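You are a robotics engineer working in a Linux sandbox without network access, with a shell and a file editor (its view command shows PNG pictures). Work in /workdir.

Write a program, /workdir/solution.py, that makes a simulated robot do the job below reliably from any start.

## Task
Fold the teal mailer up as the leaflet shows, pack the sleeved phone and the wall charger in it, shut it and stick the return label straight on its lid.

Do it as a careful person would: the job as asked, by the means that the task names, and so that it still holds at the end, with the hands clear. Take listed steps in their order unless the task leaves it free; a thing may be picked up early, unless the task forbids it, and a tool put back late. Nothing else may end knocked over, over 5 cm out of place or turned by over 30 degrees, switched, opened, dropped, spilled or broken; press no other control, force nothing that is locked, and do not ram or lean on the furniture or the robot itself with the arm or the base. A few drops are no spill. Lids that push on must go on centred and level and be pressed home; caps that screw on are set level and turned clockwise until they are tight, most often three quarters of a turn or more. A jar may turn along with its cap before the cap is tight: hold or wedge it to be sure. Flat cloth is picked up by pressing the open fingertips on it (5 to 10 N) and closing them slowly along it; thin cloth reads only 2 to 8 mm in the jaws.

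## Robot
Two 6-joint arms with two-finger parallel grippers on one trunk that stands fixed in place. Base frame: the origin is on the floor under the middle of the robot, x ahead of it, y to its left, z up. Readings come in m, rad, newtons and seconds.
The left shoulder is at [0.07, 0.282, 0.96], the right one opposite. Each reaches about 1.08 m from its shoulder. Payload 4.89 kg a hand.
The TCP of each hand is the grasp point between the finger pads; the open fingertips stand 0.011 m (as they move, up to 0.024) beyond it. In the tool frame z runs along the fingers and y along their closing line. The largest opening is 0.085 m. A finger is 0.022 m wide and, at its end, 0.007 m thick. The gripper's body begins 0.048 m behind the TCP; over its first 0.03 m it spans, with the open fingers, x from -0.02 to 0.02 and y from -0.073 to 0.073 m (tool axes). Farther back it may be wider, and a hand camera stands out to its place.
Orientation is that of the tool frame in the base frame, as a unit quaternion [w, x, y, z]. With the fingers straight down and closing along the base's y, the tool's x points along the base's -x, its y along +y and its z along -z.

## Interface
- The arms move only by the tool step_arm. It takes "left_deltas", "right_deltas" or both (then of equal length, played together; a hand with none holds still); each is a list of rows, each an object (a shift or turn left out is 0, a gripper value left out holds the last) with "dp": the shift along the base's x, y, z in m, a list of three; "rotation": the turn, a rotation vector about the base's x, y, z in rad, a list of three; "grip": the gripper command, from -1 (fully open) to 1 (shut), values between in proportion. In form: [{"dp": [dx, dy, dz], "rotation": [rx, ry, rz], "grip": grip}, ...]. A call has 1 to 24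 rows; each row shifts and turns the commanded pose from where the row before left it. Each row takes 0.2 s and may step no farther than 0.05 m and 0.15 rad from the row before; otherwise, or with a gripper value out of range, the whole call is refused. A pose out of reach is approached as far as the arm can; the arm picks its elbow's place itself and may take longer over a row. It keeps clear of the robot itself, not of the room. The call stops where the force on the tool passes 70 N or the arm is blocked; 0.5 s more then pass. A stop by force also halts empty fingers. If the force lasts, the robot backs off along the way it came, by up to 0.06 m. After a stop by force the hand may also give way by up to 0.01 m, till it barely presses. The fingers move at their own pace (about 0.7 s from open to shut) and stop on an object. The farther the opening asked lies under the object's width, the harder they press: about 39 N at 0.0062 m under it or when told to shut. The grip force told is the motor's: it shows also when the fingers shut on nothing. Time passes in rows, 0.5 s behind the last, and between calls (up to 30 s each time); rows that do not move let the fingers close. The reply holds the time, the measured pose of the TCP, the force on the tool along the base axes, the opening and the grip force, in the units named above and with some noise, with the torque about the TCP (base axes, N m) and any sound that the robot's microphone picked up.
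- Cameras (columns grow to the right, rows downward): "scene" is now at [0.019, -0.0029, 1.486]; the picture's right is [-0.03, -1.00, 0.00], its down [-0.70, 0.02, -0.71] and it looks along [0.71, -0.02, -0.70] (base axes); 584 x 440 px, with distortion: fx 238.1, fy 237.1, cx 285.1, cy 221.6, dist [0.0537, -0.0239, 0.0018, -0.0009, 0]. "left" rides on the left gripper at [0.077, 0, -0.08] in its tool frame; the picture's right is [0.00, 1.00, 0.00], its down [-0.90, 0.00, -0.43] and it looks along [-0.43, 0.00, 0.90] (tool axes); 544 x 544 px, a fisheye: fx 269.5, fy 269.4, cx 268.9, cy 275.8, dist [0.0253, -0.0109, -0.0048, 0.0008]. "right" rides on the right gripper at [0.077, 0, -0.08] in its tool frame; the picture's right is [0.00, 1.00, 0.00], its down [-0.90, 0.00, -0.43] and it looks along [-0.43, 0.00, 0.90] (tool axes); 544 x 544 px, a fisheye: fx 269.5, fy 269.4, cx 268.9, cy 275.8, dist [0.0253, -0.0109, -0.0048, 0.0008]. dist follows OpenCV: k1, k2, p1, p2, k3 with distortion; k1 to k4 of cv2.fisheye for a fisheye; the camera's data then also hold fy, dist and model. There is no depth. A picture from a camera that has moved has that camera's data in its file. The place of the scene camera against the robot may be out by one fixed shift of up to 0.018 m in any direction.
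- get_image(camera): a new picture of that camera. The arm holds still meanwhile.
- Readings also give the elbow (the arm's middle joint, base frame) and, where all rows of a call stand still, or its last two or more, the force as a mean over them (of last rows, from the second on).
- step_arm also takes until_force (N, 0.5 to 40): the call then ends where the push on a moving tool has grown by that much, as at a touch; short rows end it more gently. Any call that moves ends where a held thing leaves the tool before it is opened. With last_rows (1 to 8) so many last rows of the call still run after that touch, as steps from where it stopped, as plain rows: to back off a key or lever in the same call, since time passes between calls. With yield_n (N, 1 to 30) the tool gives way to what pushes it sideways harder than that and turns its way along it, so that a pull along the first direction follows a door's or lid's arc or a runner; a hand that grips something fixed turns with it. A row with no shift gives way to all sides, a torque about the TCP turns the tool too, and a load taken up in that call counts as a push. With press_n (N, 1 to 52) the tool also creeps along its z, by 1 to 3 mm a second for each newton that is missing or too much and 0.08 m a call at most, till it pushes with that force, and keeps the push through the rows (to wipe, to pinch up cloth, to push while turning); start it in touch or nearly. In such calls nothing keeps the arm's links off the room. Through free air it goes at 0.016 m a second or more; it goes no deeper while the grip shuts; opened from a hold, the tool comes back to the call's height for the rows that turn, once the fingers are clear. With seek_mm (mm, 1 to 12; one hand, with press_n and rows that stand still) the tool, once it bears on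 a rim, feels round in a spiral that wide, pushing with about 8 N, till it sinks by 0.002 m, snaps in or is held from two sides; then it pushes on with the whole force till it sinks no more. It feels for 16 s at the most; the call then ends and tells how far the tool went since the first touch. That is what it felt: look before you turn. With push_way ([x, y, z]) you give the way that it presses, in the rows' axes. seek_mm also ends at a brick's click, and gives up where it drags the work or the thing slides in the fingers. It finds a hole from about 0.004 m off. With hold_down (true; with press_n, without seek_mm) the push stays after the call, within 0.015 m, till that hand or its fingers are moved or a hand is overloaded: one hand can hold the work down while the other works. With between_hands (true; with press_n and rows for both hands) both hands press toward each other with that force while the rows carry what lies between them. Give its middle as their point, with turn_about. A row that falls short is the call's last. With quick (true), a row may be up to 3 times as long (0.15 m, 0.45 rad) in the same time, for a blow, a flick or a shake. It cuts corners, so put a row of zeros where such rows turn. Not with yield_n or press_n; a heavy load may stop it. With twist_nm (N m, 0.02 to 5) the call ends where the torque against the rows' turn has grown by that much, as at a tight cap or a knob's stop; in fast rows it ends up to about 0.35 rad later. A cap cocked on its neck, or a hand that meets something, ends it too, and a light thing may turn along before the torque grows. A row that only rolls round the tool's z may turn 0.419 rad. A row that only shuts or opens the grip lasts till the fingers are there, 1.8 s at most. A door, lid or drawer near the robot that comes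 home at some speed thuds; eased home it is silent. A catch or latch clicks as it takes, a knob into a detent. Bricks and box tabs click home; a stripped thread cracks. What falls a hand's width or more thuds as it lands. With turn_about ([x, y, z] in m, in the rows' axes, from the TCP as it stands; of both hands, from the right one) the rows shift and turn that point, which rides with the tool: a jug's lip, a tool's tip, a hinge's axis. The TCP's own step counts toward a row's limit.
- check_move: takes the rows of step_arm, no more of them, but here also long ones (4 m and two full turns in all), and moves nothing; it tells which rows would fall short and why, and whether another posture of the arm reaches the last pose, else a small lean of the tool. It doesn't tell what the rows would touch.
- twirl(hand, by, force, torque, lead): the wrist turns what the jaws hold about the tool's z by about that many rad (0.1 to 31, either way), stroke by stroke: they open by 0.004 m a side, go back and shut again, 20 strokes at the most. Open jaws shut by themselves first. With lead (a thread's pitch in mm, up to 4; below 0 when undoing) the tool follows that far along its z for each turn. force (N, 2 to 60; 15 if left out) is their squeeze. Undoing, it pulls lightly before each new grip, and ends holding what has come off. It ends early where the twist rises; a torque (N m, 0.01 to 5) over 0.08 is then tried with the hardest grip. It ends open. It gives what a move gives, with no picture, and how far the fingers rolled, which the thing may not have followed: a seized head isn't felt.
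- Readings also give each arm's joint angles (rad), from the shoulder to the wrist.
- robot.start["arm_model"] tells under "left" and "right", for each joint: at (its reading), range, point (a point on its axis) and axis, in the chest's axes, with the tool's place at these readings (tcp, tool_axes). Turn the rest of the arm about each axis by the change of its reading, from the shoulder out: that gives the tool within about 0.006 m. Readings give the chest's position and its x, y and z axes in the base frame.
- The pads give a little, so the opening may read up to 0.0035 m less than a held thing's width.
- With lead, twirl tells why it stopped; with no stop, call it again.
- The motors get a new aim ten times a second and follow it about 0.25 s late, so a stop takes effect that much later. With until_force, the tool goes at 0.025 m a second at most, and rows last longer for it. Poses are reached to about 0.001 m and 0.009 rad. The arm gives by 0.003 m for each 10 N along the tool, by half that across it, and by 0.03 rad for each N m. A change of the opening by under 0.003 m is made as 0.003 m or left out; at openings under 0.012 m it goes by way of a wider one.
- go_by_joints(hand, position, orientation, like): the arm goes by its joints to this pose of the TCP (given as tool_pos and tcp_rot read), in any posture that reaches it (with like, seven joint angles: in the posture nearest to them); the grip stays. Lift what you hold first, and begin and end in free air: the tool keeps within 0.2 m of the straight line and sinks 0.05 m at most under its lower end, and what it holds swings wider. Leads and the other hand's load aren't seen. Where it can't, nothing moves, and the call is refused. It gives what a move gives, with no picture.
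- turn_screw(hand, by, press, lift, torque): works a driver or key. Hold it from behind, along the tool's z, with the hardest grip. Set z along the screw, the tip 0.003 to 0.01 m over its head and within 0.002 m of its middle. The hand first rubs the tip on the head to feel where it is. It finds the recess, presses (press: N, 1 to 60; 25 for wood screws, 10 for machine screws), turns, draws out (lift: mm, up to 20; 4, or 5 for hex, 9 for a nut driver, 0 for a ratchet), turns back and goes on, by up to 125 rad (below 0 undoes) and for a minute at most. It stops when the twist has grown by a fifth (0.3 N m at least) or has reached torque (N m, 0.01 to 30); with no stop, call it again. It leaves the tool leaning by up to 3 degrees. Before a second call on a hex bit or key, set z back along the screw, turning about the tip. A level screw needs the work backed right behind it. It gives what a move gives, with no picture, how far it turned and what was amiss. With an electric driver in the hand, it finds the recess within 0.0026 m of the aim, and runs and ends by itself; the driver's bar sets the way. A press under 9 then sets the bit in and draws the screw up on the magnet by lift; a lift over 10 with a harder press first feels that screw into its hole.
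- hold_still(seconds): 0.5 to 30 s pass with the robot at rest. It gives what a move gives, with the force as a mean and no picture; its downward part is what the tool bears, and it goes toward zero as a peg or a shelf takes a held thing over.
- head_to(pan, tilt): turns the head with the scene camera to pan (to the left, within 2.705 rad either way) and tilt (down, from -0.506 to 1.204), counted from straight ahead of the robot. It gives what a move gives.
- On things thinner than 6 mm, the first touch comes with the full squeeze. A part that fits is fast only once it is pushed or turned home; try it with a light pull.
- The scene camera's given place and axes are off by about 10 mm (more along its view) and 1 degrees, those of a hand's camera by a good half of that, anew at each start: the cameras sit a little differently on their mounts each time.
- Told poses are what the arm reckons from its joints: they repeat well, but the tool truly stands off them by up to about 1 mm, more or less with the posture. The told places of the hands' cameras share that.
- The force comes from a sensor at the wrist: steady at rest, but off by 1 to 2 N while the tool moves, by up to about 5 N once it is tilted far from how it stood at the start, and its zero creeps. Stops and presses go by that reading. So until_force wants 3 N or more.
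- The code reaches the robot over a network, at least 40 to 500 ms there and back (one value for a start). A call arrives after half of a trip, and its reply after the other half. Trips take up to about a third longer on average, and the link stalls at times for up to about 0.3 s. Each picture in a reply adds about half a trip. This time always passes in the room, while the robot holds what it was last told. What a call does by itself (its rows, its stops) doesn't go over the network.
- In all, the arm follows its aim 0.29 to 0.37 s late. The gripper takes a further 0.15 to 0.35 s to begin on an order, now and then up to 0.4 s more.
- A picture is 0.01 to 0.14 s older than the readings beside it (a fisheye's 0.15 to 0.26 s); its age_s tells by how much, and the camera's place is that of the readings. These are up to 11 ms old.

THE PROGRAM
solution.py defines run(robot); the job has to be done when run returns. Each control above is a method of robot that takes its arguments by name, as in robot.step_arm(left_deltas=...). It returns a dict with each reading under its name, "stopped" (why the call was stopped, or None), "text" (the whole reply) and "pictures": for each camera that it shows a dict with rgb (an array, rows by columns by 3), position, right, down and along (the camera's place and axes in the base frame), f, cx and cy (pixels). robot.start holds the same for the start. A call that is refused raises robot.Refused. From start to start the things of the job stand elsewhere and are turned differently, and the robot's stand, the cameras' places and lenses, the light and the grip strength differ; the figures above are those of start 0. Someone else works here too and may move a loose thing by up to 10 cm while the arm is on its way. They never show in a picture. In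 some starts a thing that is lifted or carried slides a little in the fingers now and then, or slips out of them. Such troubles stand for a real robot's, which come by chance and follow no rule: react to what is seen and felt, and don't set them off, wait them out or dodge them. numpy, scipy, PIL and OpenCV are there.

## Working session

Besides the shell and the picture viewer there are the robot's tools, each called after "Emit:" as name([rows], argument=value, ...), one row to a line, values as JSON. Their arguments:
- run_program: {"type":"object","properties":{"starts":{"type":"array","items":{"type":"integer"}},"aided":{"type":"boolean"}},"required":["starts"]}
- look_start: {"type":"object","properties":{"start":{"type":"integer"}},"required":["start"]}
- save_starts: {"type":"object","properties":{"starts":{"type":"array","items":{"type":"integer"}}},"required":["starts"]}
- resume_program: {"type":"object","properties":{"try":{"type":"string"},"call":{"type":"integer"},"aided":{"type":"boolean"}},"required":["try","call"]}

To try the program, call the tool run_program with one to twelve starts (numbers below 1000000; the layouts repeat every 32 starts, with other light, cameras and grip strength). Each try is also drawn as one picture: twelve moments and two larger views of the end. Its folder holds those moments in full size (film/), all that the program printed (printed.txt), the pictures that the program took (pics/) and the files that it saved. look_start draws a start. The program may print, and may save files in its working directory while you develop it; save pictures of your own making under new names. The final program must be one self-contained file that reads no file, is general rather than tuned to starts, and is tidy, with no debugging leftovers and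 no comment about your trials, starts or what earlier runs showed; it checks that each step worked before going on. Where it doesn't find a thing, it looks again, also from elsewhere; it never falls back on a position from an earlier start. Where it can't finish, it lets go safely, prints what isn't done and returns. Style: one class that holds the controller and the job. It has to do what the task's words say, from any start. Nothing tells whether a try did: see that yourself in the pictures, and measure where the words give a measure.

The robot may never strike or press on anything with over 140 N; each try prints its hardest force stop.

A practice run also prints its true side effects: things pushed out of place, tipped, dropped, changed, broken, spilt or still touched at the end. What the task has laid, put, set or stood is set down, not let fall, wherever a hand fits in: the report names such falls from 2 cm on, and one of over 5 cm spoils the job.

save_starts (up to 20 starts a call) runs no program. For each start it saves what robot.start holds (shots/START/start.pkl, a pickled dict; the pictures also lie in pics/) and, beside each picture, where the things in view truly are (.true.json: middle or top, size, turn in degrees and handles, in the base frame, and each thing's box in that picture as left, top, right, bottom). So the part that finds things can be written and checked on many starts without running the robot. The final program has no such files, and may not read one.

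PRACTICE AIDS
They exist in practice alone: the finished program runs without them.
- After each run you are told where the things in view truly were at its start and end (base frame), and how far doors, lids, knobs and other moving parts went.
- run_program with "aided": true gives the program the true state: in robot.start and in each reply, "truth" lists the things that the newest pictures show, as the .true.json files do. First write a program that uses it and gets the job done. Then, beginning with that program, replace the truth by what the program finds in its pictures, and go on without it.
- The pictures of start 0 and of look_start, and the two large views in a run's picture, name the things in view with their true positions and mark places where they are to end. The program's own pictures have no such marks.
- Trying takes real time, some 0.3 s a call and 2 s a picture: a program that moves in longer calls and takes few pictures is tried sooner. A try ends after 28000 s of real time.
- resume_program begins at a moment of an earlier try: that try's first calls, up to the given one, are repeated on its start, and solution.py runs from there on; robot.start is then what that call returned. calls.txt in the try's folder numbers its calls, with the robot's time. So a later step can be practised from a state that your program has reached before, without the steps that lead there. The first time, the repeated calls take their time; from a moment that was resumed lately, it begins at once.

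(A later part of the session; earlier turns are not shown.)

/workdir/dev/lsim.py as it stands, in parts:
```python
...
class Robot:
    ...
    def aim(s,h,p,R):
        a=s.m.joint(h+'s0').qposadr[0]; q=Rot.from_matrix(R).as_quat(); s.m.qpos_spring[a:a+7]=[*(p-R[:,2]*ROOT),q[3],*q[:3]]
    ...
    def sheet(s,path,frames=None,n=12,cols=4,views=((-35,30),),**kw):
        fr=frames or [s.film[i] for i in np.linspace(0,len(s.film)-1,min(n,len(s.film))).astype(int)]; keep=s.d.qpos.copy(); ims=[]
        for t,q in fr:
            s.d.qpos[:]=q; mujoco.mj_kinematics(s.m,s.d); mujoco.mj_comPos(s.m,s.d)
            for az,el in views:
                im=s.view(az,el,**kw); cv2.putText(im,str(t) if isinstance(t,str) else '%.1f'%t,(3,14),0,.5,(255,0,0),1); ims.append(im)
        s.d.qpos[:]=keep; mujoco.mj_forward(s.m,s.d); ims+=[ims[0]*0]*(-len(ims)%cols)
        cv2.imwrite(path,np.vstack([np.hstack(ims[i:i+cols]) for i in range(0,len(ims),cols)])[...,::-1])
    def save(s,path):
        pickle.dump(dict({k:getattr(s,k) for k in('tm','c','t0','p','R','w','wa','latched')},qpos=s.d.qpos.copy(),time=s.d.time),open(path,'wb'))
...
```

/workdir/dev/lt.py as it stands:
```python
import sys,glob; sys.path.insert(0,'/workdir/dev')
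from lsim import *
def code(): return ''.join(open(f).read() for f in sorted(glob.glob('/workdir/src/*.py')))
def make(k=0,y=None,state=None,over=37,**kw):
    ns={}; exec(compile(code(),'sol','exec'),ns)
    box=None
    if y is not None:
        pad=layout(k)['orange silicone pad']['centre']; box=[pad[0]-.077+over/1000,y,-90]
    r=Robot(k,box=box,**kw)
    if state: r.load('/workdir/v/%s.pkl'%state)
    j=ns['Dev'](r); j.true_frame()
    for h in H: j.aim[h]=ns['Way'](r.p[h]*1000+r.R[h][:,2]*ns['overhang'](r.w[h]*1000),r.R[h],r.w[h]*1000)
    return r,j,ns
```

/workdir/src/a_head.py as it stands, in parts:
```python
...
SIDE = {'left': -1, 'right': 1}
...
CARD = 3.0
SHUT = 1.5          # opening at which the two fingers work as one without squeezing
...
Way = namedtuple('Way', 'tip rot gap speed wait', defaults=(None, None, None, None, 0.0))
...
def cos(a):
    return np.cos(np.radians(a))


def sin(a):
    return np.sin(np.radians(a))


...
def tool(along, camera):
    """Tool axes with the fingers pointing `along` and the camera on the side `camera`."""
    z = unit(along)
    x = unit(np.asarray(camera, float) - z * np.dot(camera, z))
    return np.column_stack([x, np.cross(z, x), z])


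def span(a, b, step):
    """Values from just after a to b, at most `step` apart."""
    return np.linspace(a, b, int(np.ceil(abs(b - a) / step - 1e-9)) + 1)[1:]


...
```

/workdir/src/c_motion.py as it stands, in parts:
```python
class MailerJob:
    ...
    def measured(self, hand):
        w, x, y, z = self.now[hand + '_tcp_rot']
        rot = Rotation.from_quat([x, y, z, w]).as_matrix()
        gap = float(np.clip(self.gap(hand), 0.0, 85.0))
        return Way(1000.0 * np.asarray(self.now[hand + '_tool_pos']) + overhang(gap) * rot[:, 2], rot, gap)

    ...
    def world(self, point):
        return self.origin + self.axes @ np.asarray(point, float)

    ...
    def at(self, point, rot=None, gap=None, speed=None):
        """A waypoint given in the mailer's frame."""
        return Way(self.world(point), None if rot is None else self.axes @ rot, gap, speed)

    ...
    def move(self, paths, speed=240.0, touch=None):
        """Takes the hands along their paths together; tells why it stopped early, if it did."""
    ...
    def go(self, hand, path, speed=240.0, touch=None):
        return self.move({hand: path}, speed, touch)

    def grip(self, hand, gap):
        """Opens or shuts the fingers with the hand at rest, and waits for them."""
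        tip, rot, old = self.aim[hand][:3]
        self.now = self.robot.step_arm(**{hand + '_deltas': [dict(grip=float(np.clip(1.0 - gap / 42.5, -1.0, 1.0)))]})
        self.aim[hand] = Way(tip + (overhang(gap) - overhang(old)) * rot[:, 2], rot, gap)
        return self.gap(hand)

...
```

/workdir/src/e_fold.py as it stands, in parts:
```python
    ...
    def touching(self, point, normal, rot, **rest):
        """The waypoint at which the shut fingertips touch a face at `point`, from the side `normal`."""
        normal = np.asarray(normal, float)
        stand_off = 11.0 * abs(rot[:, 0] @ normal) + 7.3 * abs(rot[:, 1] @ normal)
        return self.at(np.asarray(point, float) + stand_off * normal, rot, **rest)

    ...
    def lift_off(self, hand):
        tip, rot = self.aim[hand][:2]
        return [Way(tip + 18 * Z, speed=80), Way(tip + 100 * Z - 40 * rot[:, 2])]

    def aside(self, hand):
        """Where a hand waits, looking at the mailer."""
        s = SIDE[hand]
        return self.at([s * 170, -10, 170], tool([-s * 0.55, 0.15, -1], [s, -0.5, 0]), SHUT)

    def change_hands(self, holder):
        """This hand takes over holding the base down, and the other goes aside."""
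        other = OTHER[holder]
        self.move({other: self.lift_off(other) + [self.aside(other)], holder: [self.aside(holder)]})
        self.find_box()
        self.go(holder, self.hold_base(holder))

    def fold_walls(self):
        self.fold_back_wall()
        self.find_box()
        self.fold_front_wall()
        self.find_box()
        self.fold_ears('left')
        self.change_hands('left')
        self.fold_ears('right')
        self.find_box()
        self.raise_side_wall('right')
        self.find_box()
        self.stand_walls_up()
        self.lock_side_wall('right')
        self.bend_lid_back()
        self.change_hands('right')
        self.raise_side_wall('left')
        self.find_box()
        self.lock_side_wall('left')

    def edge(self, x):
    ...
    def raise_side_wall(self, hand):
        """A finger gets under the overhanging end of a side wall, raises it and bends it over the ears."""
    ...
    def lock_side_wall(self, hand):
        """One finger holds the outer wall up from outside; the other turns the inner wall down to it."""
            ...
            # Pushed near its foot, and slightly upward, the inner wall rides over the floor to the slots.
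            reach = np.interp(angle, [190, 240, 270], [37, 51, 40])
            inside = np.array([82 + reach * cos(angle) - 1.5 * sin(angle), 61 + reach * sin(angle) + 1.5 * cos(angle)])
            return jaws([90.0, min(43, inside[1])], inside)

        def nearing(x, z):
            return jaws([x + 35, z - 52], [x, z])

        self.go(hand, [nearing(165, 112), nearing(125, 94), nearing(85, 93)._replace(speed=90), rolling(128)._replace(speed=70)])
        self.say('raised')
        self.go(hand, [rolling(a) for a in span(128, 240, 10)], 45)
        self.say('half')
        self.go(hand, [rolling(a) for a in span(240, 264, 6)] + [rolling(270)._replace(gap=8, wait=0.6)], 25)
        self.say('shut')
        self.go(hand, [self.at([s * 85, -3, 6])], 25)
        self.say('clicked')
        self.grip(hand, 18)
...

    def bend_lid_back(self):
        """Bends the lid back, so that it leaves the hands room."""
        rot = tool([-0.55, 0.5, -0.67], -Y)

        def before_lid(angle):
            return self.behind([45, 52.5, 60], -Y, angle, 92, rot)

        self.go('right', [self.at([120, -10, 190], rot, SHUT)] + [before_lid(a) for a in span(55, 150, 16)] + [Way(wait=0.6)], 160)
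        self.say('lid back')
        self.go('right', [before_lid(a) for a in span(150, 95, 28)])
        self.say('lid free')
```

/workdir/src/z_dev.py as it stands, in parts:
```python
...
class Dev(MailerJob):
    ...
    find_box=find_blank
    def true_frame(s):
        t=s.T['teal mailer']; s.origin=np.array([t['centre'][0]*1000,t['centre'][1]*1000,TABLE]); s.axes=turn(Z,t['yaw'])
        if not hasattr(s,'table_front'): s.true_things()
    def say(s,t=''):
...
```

```bash
cd /workdir; python3 - <<'E'
p='src/e_fold.py'; t=open(p).read()
a=t.index("    def bend_lid_back")
t=t[:a]+'''    def on_lid(self, lid, x, length):
        """The point of the lid's middle plane this far from its hinge, with the lid `lid` above level."""
        return np.array([x, 53.5 - length * cos(lid), 60.0 + length * sin(lid)])

    def fold_flap(self):
        """The right hand takes the flap loosely by its end, and folds it while it bends the lid back."""
        def fork(lid, flap, reach=27.0, gap=6.0):
            outward = np.array([0, -cos(lid - flap), sin(lid - flap)])
            return self.at(self.on_lid(lid, 38, 101) + reach * outward, tool(-outward, X), gap)

        lid = self.lid_angle()
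        self.go('right', [self.at([110, -10, 200]), fork(lid, 0, 85, 70), fork(lid, 0, gap=70)._replace(speed=120)])
        self.grip('right', 6)
        self.say('forked')
        self.go('right', [fork(lid + t * (155 - lid), t * 112) for t in span(0, 1, 0.1)], 120)
        self.say('flap over')
        self.go('right', [fork(155 - t * 32, 112 - t * 52) for t in span(0, 1, 0.25)]
                + [fork(123, 60, gap=24)._replace(wait=0.4), fork(123, 60, 80, 24)], 120)
        self.say('flap')

    def fold_wing(self, hand):
        """One finger sweeps a wing round till it lies on the lid, so that it springs back to square."""
        s, lid = SIDE[hand], self.lid_angle()
        up, ahead = np.array([0, -cos(lid), sin(lid)]), np.array([0, -sin(lid), -cos(lid)])

        def behind_wing(angle, reach=35.0):
            swing = np.interp(angle, [0, 170], [-5, 25])
            rot = tool(-s * cos(swing) * X - sin(swing) * ahead - 0.45 * up, ahead)
            normal = s * sin(angle) * X - cos(angle) * ahead
            point = self.on_lid(lid, s * 77, 54) + reach * (s * cos(angle) * X + sin(angle) * ahead) + CARD / 2 * normal
            return self.touching(point, normal, rot, gap=SHUT)

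        first = behind_wing(-35)
        self.go(hand, [Way(first.tip + self.axes @ [s * 75, -70, 50], first.rot, SHUT), Way(first.tip + self.axes @ [s * 55, 0, 15]), first])
        self.say('behind')
        self.go(hand, [behind_wing(a) for a in span(-35, 180, 18)]
                + [Way(behind_wing(180).tip - 16 * self.axes @ ahead, wait=0.4)], 70)
        self.say('wing over')
        self.go(hand, [behind_wing(a) for a in span(200, 80, 30)] + [Way(behind_wing(80).tip + self.axes @ [s * 60, -20, 20])], 130)
        self.say('wing')

    def draw_in(self, holder):
        """The holding hand slides the mailer wholly onto the table."""
        tip = self.measured(holder).tip
        self.go(holder, [Way(tip - 6 * Z, speed=60), Way(tip - 6 * Z + (self.table_front + 68 - self.origin[0]) * X, speed=60)])
        self.say('drawn in')
        self.go(holder, self.lift_off(holder) + [self.aside(holder)])

    def hold_rim(self):
        """The left hand presses on the outer edge of the left wall, clear of the lid."""
        rot = tool([0.3, 0, -1], -X)
        tip = np.array([-94.0, 5, 60.0])
        return [self.at(tip + [-25, 0, 60], rot, SHUT), self.at(tip + 10 * Z), self.at(tip - 13 * Z, speed=50)]

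    def shut_lid(self):
        """The right hand draws the lid down; then one finger holds it while the other steers the flap in."""
        def on_back(lid, length):
            pitch = np.interp(lid, [50, 110], [90, 75])
            rot = tool([-0.25, -cos(pitch), -sin(pitch)], X)
            normal = np.array([0, sin(lid), cos(lid)])
            return self.touching(self.on_lid(lid, 0, length) + CARD / 2 * normal, normal, rot, gap=SHUT)

        def astride(lid, flap, on_lid=25.0, on_flap=25.0):
            rear = self.on_lid(lid, 0, 101 - on_lid) + CARD / 2 * np.array([0, sin(lid), cos(lid)])
            way = lid - flap
            front = self.on_lid(lid, 0, 101) + on_flap * np.array([0, -cos(way), sin(way)]) + CARD / 2 * np.array([0, sin(way), cos(way)])
            across = rear - front
            return self.at((rear + front) / 2, tool([0, across[2], -across[1]], X), np.linalg.norm(across))

        lid = self.lid_angle()
        start = on_back(lid + 12, 92)
        self.move({'left': self.hold_rim(), 'right': [Way(start.tip + self.axes @ [130, -60, 70], start.rot, SHUT),
                                                      Way(start.tip + self.axes @ [30, 0, 70]), start]})
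        self.say('behind')
        self.go('right', [on_back(a, np.interp(a, [60, 110], [78, 92])) for a in span(lid + 12, 20, 10)] + [Way(wait=1.5)], 90)
        self.say('lid down')
        self.go('right', [on_back(a, 78) for a in span(20, 75, 20)] + [self.at([0, 35, 185])], 150)
        self.say('lid free')
        self.find_box()
        above = astride(50, 57)
        self.go('right', [Way(above.tip + 60 * Z + 25 * self.axes[:, 1], self.axes @ tool(-Z, X), above.gap), Way(above.tip + 25 * Z + 20 * self.axes[:, 1]),
                          astride(44, 66)._replace(speed=70)])
        self.say('astride')
        self.go('right', [astride(a, f) for a, f in ((41, 80), (38, 95), (35, 106), (32, 113))], 40)
        self.say('steered')
        self.go('right', [astride(a, f) for a, f in ((27, 113), (22, 110), (17, 106))], 40)
        self.say('entered')
        rot = astride(17, 106).rot

        def pressing(lid):
            rear = self.world(self.on_lid(lid, 0, 76) + CARD / 2 * np.array([0, sin(lid), cos(lid)]))
            across = rot[:, 1] * np.sign(rot[:, 1] @ self.axes[:, 1])
            return Way(rear - 25 * across, rot, 50.0)

        self.go('right', [pressing(17)._replace(wait=0.4)] + [pressing(a) for a in span(17, -6, 4)] + [Way(wait=2.0)], 40)
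        self.say('shut')
        self.go('right', [Way(self.aim['right'].tip + 25 * Z, speed=50), Way(self.aim['right'].tip + 80 * Z)])
        self.say('let go')

'''
t=t.replace("""        self.bend_lid_back()
        self.change_hands('right')
        self.raise_side_wall('left')
        self.find_box()
        self.lock_side_wall('left')
""","""        self.fold_rest()

    def fold_rest(self):
        self.find_box()
        self.fold_flap()
        self.find_box()
        self.fold_wing('right')
        self.change_hands('right')
        self.raise_side_wall('left')
        self.find_box()
        self.lock_side_wall('left')
        self.find_box()
        self.fold_wing('left')
        self.draw_in('right')
        self.find_box()
""")
open(p,'w').write(t)
p='src/z_dev.py'; t=open(p).read()
t=t.replace("    def true_frame(s):","    def lid_angle(s): return 180-s.T['teal mailer back wall']['now']-s.T['teal mailer lid']['now']\n    def true_frame(s):")
open(p,'w').write(t)
E
cat > dev/t1.py <<'E'
from lt import *
k=int(sys.argv[1]); y=float(sys.argv[2])
r,j,ns=make(k,y=y,over=16)
f=j.fold_rest
def g(): r.save('/workdir/v/s1_%d.pkl'%k); print('-----'); j.frames.clear(); f()
j.fold_rest=g
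j.fold_walls()
r.save('/workdir/v/s2_%d.pkl'%k)
r.sheet('/workdir/v/a.png',j.frames[:6]+j.frames[-6:],cols=4,views=((-25,25),),size=400)
E
cd dev; python3 t1.py 0 -0.15 | sed -n '/-----/,$p'
```

```text
-----
138.9 #44 forked:  box(0 -0 y0 t0) l(-15 7 5)F(-0 -0 23)w1 r(38 51 180)F(-0 -0 -0)w6
        l.pad-base:23 r.pad-Tuck:0
141.5 #45 flap over: Lid=-63 Tuck=104 lFE=96 box(0 0 y0 t0) l(-15 7 5)F(0 0 23)w1 r(38 127 125)F(0 1 4)w6
        l.pad-base:23 r.pad-Tuck:9
144.1 #46 flap: Lid=-25 Tuck=46 box(0 0 y0 t0) l(-15 7 5)F(-0 0 23)w1 r(38 72 216)F(0 0 0)w24
        l.pad-base:23 r.pad-Tuck:7
149.1 #47 behind: rW=1 box(0 -0 y-0 t0) l(-15 6 5)F(-0 0 23)w1 r(99 104 96)F(0 0 0)w1
        l.pad-base:23
152.9 #48 wing over: Lid=-32 rW=123 box(-9 10 y10 t0) l(-23 10 5)F(-6 3 24)w2 r(48 86 110)F(10 3 5)w2
        l.pad-base:24 r.fol-rW:1 r.pad-rW:15
154.9 #49 wing: Lid=-16 rW=69 box(-9 10 y10 t0) l(-21 9 5)F(-5 2 24)w2 r(151 26 143)F(0 0 0)w2
        l.pad-base:23 r.pad-rW:10
164.5 #52 ready: lBE=92 rW=60 box(1 1 y1 t0) l(-235 -44 -24)F(0 0 0)w1 r(18 7 5)F(1 -1 24)w1
        l.pad-base:23 r.drv-rW:1 r.pad-base:25
169.1 #53 up: lO=83 lT=6 lI=6 box(1 1 y1 t0) l(-100 -8 102)F(-1 -0 -1)w1 r(17 8 5)F(1 -0 23)w1
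        r.pad-base:24 l.fol-lI:2 l.pad-lI:1
173.9 #54 over: F=89 Lid=-17 lO=86 lT=74 lI=41 rW=59 box(1 1 y1 t0) l(-43 -8 53)F(0 -0 3)w1 r(17 8 5)F(0 -0 23)w1
        r.pad-base:23 l.pad-lI:4
176.1 #55 raised: lO=40 lT=34 lI=12 box(1 1 y1 t0) l(-190 -20 130)F(0 0 0)w2 r(17 8 5)F(0 -0 23)w1
        r.pad-base:23 l.pad-lI:3
178.9 #56 raised: lO=84 lT=6 lI=-1 box(1 0 y0 t0) l(-79 -2 77)F(-13 -2 18)w57 r(16 7 5)F(1 0 23)w1
        r.pad-base:23 l.pad-lI:41 l.pad-lT:2 l.pad-lO:30
182.1 #57 half: lFE=87 lBE=87 lO=57 lT=41 lI=35 box(3 0 y-0 t2) l(-101 -3 35)F(-20 -2 38)w38 r(18 7 6)F(2 -1 25)w1
        r.pad-base:25 l.pad-lO:32 l.pad-lI:22 l.link-lI:51 l.pad-lT:27 l.palm-lI:36 l.pad-lFE:1 l.pad-lBE:6
184.3 #58 shut: F=88 B=90 lFE=85 lO=58 lT=38 lI=32 box(5 0 y-1 t4) l(-99 -5 37)F(-9 -3 32)w35 r(18 6 7)F(3 -1 27)w1
        r.pad-base:27 l.pad-lFE:4 l.pad-lBE:14 l.pad-lO:9 l.pad-lT:29 l.palm-lI:31 l.pad-lI:3 l.link-lI:28
185.7 #59 clicked: F=87 lFE=84 lO=54 lT=44 box(6 0 y-1 t4) l(-101 -5 33)F(-13 -6 54)w37 r(18 6 7)F(3 -1 28)w1
        r.pad-base:28 l.pad-lFE:18 l.pad-lBE:7 l.pad-lO:9 l.pad-lT:30 l.palm-lI:34 l.pad-lI:3 l.link-lI:32
190.0 #61 pressed: F=82 Lid=-19 lFE=88 lBE=89 lO=72 lT=32 lI=-10 box(7 -0 y-0 t0) l(-97 -8 64)F(-11 -7 30)w3 r(17 6 5)F(2 -0 24)w1
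        r.pad-base:30 l.pad-lFE:17 l.pad-lBE:7 l.pad-lO:12 l.pad-lT:33 l.palm-lI:41 l.pad-lI:14 l.link-lI:60
191.0 #62 locked: lO=80 lT=12 lI=-5 box(7 -1 y0 t4) l(-86 -11 94)F(-0 1 -12)w3 r(17 6 9)F(3 -2 33)w1
        r.pad-base:29 l.pad-lT:18 l.pad-lI:15
194.4 #63 behind: B=91 lT=-23 lI=-28 box(4 25 y-32 t5) l(-109 93 88)F(-10 -4 -9)w13 r(12 22 10)F(5 11 30)w1
        r.pad-base:50 l.pad-lI:47
198.2 #64 wing over: B=90 lFE=101 lBE=115 lO=92 lT=-14 lI=-23 lW=-3 box(28 22 y-31 t2) l(-64 79 99)F(-28 1 -1)w23 r(31 18 6)F(20 8 30)w1
        r.pad-base:24 l.pad-lI:68 l.link-lI:4
200.2 #65 wing: lFE=98 lBE=95 lO=50 lT=-10 lI=-13 lW=-2 box(-5 1 y-9 t12) l(-152 19 119)F(11 0 -24)w11 r(-0 1 20)F(-1 -7 51)w1
        r.pad-base:27 l.link-lI:5 l.pad-lI:60
202.4 #66 drawn in: lO=54 lT=-9 lI=-12 box(-9 39 y9 t13) l(-153 18 131)F(2 0 -10)w6 r(1 45 25)F(-0 -5 22)w2
        r.pad-base:23 l.pad-lI:47
```

```bash
cd /workdir; python3 - <<'E'
p='src/e_fold.py'; t=open(p).read()
t=t.replace("[nearing(165, 112), nearing(125, 94), nearing(85, 93)._replace(speed=90)","[nearing(175, 100), nearing(145, 87), nearing(85, 90)._replace(speed=90)")
open(p,'w').write(t)
E
cat > dev/t2.py <<'E'
from lt import *
r,j,ns=make(0,y=-0.15,over=16,state='s1_0')
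j.fold_flap(); j.find_box(); r.film_dt=0.4
j.fold_wing('right')
r.sheet('/workdir/v/a.png',r.film[11:23],cols=4,views=((0,62),),size=400,dist=.5,at=np.array([.72,-.22,.83]))
E
cd dev; python3 t2.py
```

```text
139.0 #2 forked: F=90 B=91 lFE=97 lBE=93 rFE=89 rBE=89 rO=89 rT=84 rI=89 rW=2 box(0 -0 y0 t0) l(-15 7 5)F(-0 -0 23)w1 r(38 51 180)F(-0 -0 -0)w6
        l.pad-base:23 r.pad-Tuck:0
141.6 #3 flap over: Lid=-63 Tuck=104 lFE=96 box(0 0 y0 t0) l(-15 7 5)F(0 0 23)w1 r(38 127 125)F(0 1 4)w6
        l.pad-base:23 r.pad-Tuck:9
144.2 #4 flap: Lid=-25 Tuck=46 box(0 0 y0 t0) l(-15 7 5)F(-0 0 23)w1 r(38 72 216)F(0 0 0)w24
        l.pad-base:23 r.pad-Tuck:7
149.2 #5 behind: rW=1 box(0 -0 y-0 t0) l(-15 6 5)F(-0 0 23)w1 r(99 104 96)F(0 0 0)w1
        l.pad-base:23
153.0 #6 wing over: Lid=-32 rW=123 box(-9 10 y10 t0) l(-23 10 5)F(-6 3 24)w2 r(48 86 110)F(10 3 5)w2
        l.pad-base:24 r.fol-rW:1 r.pad-rW:15
155.0 #7 wing: Lid=-16 rW=69 box(-9 10 y10 t0) l(-21 9 5)F(-5 2 24)w2 r(151 26 143)F(0 0 0)w2
        l.pad-base:23 r.pad-rW:10
```

View /workdir/v/a.png

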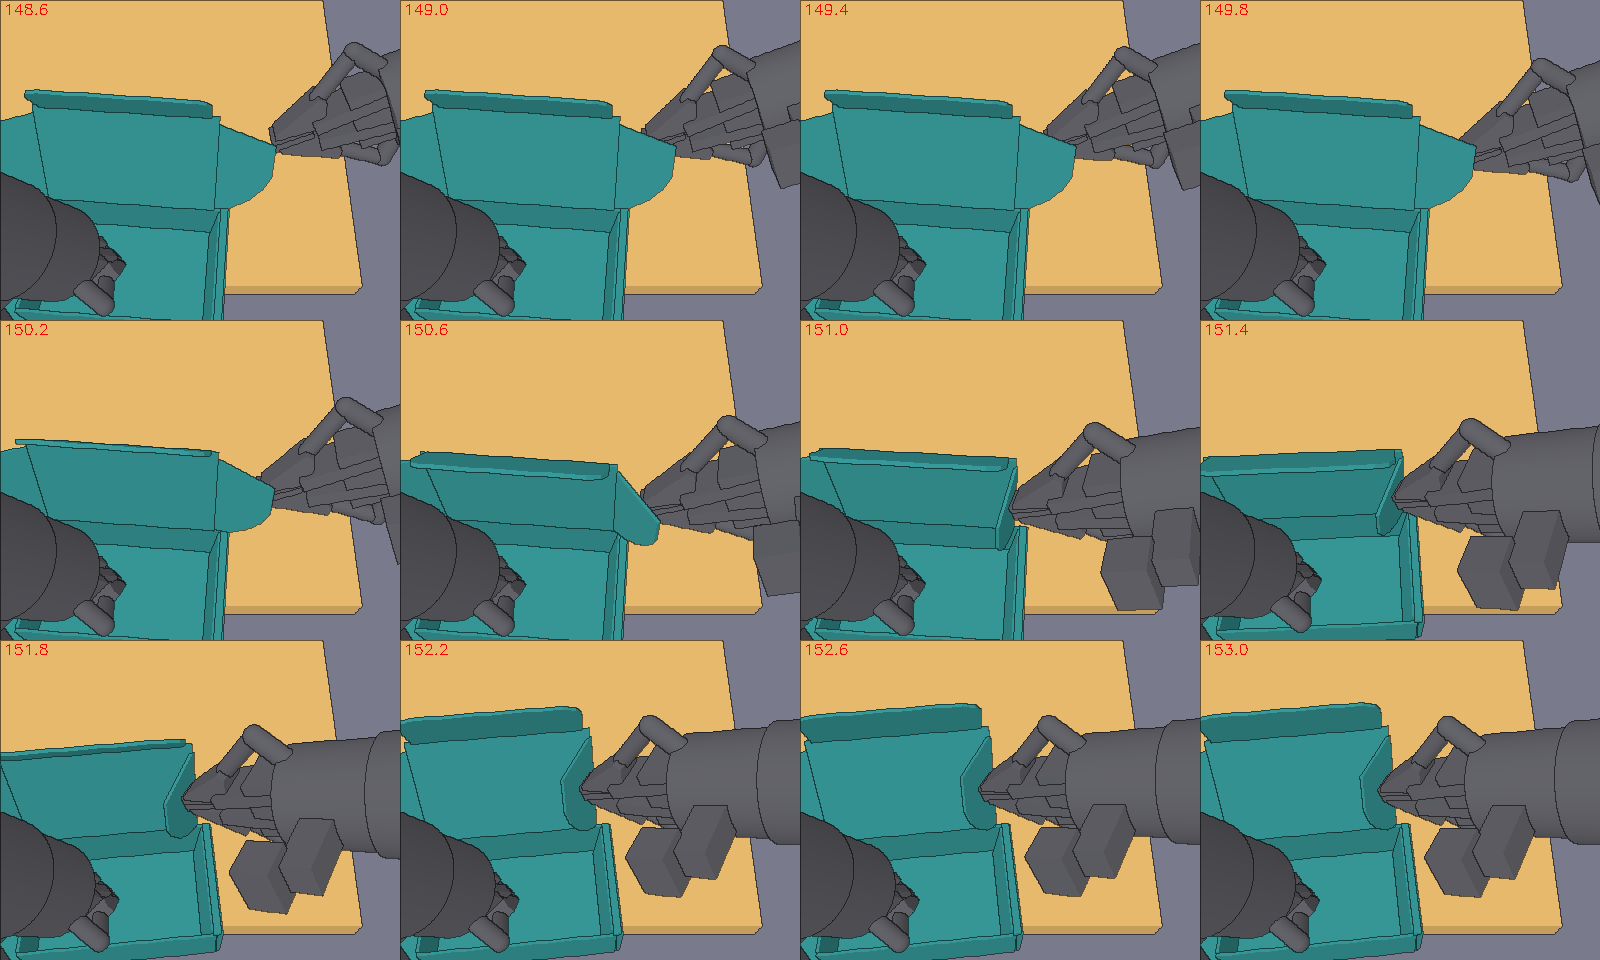

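```bash
cd /workdir; python3 - <<'E'
p='src/e_fold.py'; t=open(p).read()
a=t.index("        def behind_wing("); b=t.index("    def draw_in")
t=t[:a]+'''        def behind_wing(angle, deeper=0.0):
            swing, reach = np.interp(angle, [0, 70, 170], [-22, 0, 80]), np.interp(angle, [0, 60, 180], [42, 40, 36])
            rot = tool(-s * cos(swing) * X - sin(swing) * ahead - 0.4 * up, up)
            point = self.on_lid(lid, s * 77, 54) + reach * (s * cos(angle) * X + sin(angle) * ahead) - deeper * ahead
            point = point + CARD / 2 * (s * sin(angle) * X - cos(angle) * ahead)
            return self.at(point - 11 * rot[:, 0] - 6.5 * (cos(swing) * ahead - s * sin(swing) * X), rot, SHUT)

        first = behind_wing(-25)
        self.go(hand, [Way(first.tip + self.axes @ [s * 75, -60, 70], first.rot, SHUT), Way(first.tip + self.axes @ [s * 45, 5, 15]), first])
        self.say('behind')
        self.go(hand, [behind_wing(a) for a in span(-25, 175, 15)] + [behind_wing(175, 18)._replace(wait=0.4)], 70)
        self.say('wing over')
        self.go(hand, [behind_wing(a) for a in span(175, 75, 25)] + [Way(behind_wing(75).tip + self.axes @ [s * 60, -20, 20])], 130)
        self.say('wing')

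'''+t[b:]
open(p,'w').write(t)
E
cat > dev/t2.py <<'E'
from lt import *
r,j,ns=make(0,y=-0.15,over=16,state='s1_0')
j.fold_rest(); r.save('/workdir/v/s2_0.pkl'); j.frames.clear()
j.shut_lid()
r.sheet('/workdir/v/a.png',j.frames,cols=4,views=((-70,15),),size=400,dist=.6)
E
cd dev; python3 t2.py
```

```text
139.0 #2 forked: F=90 B=91 lFE=97 lBE=93 rFE=89 rBE=89 rO=89 rT=84 rI=89 rW=2 box(0 -0 y0 t0) l(-15 7 5)F(-0 -0 23)w1 r(38 51 180)F(-0 -0 -0)w6
        l.pad-base:23 r.pad-Tuck:0
141.6 #3 flap over: Lid=-63 Tuck=104 lFE=96 box(0 0 y0 t0) l(-15 7 5)F(0 0 23)w1 r(38 127 125)F(0 1 4)w6
        l.pad-base:23 r.pad-Tuck:9
144.2 #4 flap: Lid=-25 Tuck=46 box(0 0 y0 t0) l(-15 7 5)F(-0 0 23)w1 r(38 72 216)F(0 0 0)w24
        l.pad-base:23 r.pad-Tuck:7
151.0 #6 behind: rW=1 box(0 -0 y-0 t0) l(-15 6 5)F(-0 0 23)w1 r(116 96 89)F(0 0 0)w1
        l.pad-base:23
156.4 #7 wing over: Lid=-48 rW=165 box(-1 0 y0 t0) l(-16 6 5)F(-0 0 23)w1 r(50 80 96)F(2 -2 1)w1
        l.pad-base:23 r.fol-rW:1 r.pad-rW:5 !! right limit 0.06
169.0 #10 wing: B=90 Lid=-28 lBE=92 rW=98 box(-1 1 y1 t0) l(-15 7 5)F(-0 0 23)w1 r(153 23 133)F(0 0 0)w2
        l.pad-base:23 r.pad-rW:3 !! right limit -0.06
180.6 #13 ready: F=89 B=91 Lid=-27 box(-1 1 y0 t0) l(-235 -55 -24)F(0 0 0)w1 r(18 7 5)F(1 -1 24)w1
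        l.pad-base:23 r.pad-base:25
185.2 #14 up: lO=84 lT=6 lI=6 box(-1 1 y0 t0) l(-100 -8 102)F(-1 -0 -1)w1 r(17 8 5)F(0 -0 23)w1
        r.pad-base:24 l.fol-lI:2 l.pad-lI:1
190.0 #15 over: B=90 lFE=95 lO=89 lT=67 lI=47 lW=-2 rW=97 box(-0 1 y0 t0) l(-43 -8 53)F(1 0 3)w1 r(17 8 5)F(0 -0 23)w1
        r.pad-base:23 l.pad-lI:5
192.2 #16 raised: lO=42 lT=29 lI=16 box(-0 1 y0 t0) l(-190 -20 130)F(0 0 0)w2 r(17 8 5)F(0 -0 23)w1
        r.pad-base:23 l.pad-lI:3
195.2 #17 raised: B=91 lO=88 lT=35 lI=20 box(0 0 y0 t0) l(-76 -3 66)F(-3 -0 1)w56 r(17 7 5)F(0 -0 23)w1
        r.pad-base:23 l.pad-lI:2 l.pad-lO:3
198.4 #18 half: B=90 lFE=94 lO=89 lT=71 lI=83 box(0 0 y0 t0) l(-74 -2 18)F(0 0 3)w32 r(17 7 5)F(0 -0 23)w1
        r.pad-base:23 l.pad-lO:5 l.pad-lI:3
   >> sound: a click
200.6 #19 shut: F=88 lFE=89 lBE=89 lT=85 lI=94 box(0 -0 y0 t0) l(-85 -3 18)F(0 1 -6)w10 r(17 7 5)F(0 -0 23)w1
        r.pad-base:23 l.pad-lO:6 l.pad-lI:15
202.0 #20 clicked: B=91 box(0 -0 y0 t0) l(-85 -2 15)F(-2 -2 19)w10 r(17 7 5)F(0 -0 23)w1
        r.pad-base:23 l.pad-lO:9 l.pad-lI:15
206.2 #22 pressed: Lid=-26 lT=84 lI=89 box(0 0 y0 t0) l(-84 -2 62)F(-0 -3 26)w2 r(17 7 5)F(0 0 23)w1
        r.pad-base:23 l.pad-lO:9 l.pad-lI:14 l.pad-lT:26
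207.2 #23 locked:  box(0 0 y-0 t0) l(-85 -10 100)F(0 0 0)w2 r(17 7 5)F(0 -0 23)w1
        r.pad-base:23 l.pad-lT:26
211.6 #24 behind:  box(-0 -0 y0 t0) l(-116 97 88)F(0 0 0)w1 r(17 7 5)F(0 -0 23)w1
        r.pad-base:23 r.drv-rW:0 !! left stretch 0.99
226.2 #27 wing over: Lid=-49 lW=163 rW=98 box(3 1 y-1 t0) l(-51 81 96)F(-2 -2 2)w1 r(18 7 5)F(1 -0 23)w1
        r.pad-base:24 r.drv-rW:2 l.fol-lW:2 r.outer-rW:3 l.pad-lW:5 !! left limit 0.06
238.6 #30 wing: Lid=-31 lW=88 box(2 2 y-1 t0) l(-153 24 133)F(0 0 0)w2 r(17 7 5)F(0 -0 23)w1
        r.pad-base:23 l.pad-lW:2 r.drv-rW:0 !! left limit -0.01
240.4 #31 drawn in: Lid=-26 rW=99 box(-2 48 y5 t0) l(-153 24 133)F(0 0 0)w2 r(12 58 5)F(1 -6 13)w1
        r.pad-base:23 r.drv-rW:3
249.8 #34 behind: Lid=-25 rW=98 box(0 0 y0 t0) l(-94 5 58)F(-5 0 23)w1 r(0 116 128)F(0 0 0)w1
        r.pad-base:13 r.drv-rW:1 r.outer-rW:0 l.pad-lT:6
254.2 #35 lid down: F=87 Lid=66 lW=91 box(2 -1 y-0 t0) l(-94 5 57)F(-4 -0 21)w1 r(0 -16 94)F(1 1 2)w1
        l.pad-lT:6 r.fol-Tuck:1 r.fol-Lid:2 r.pad-Lid:3
255.8 #36 lid free: Lid=30 box(3 -1 y-0 t0) l(-93 5 57)F(-4 -0 21)w1 r(-0 35 185)F(0 0 0)w2
        r.pad-Lid:2 l.pad-lT:6
257.8 #37 astride: Lid=47 Tuck=52 box(1 0 y0 t0) l(-96 5 57)F(-4 -0 20)w1 r(0 -23 119)F(0 -1 2)w44
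        l.pad-lT:6 r.pad-Tuck:1
259.8 #38 steered: Lid=60 Tuck=96 box(2 3 y1 t0) l(-96 6 57)F(-4 1 20)w1 r(1 -29 96)F(1 -5 3)w30
        r.pad-Tuck:8 l.pad-lT:6
261.0 #39 entered: Lid=62 box(2 4 y1 t0) l(-96 6 57)F(-4 1 20)w1 r(1 -33 88)F(1 -9 25)w34
        r.pad-Tuck:23 l.pad-lT:5 r.pad-Lid:11
265.6 #40 shut: F=92 B=92 Lid=86 Tuck=65 lW=94 rW=97 box(3 5 y1 t0) l(-96 7 57)F(-4 1 19)w1 r(1 -42 47)F(1 -5 13)w51
        r.pad-Lid:12 r.pad-Tuck:18 l.pad-lT:5
267.2 #41 let go: Lid=53 Tuck=58 box(4 5 y1 t0) l(-96 6 55)F(-3 1 17)w1 r(0 -42 119)F(0 0 0)w50
        r.pad-Lid:6 r.pad-Tuck:3 l.pad-lT:4 l.pad-lO:5
```

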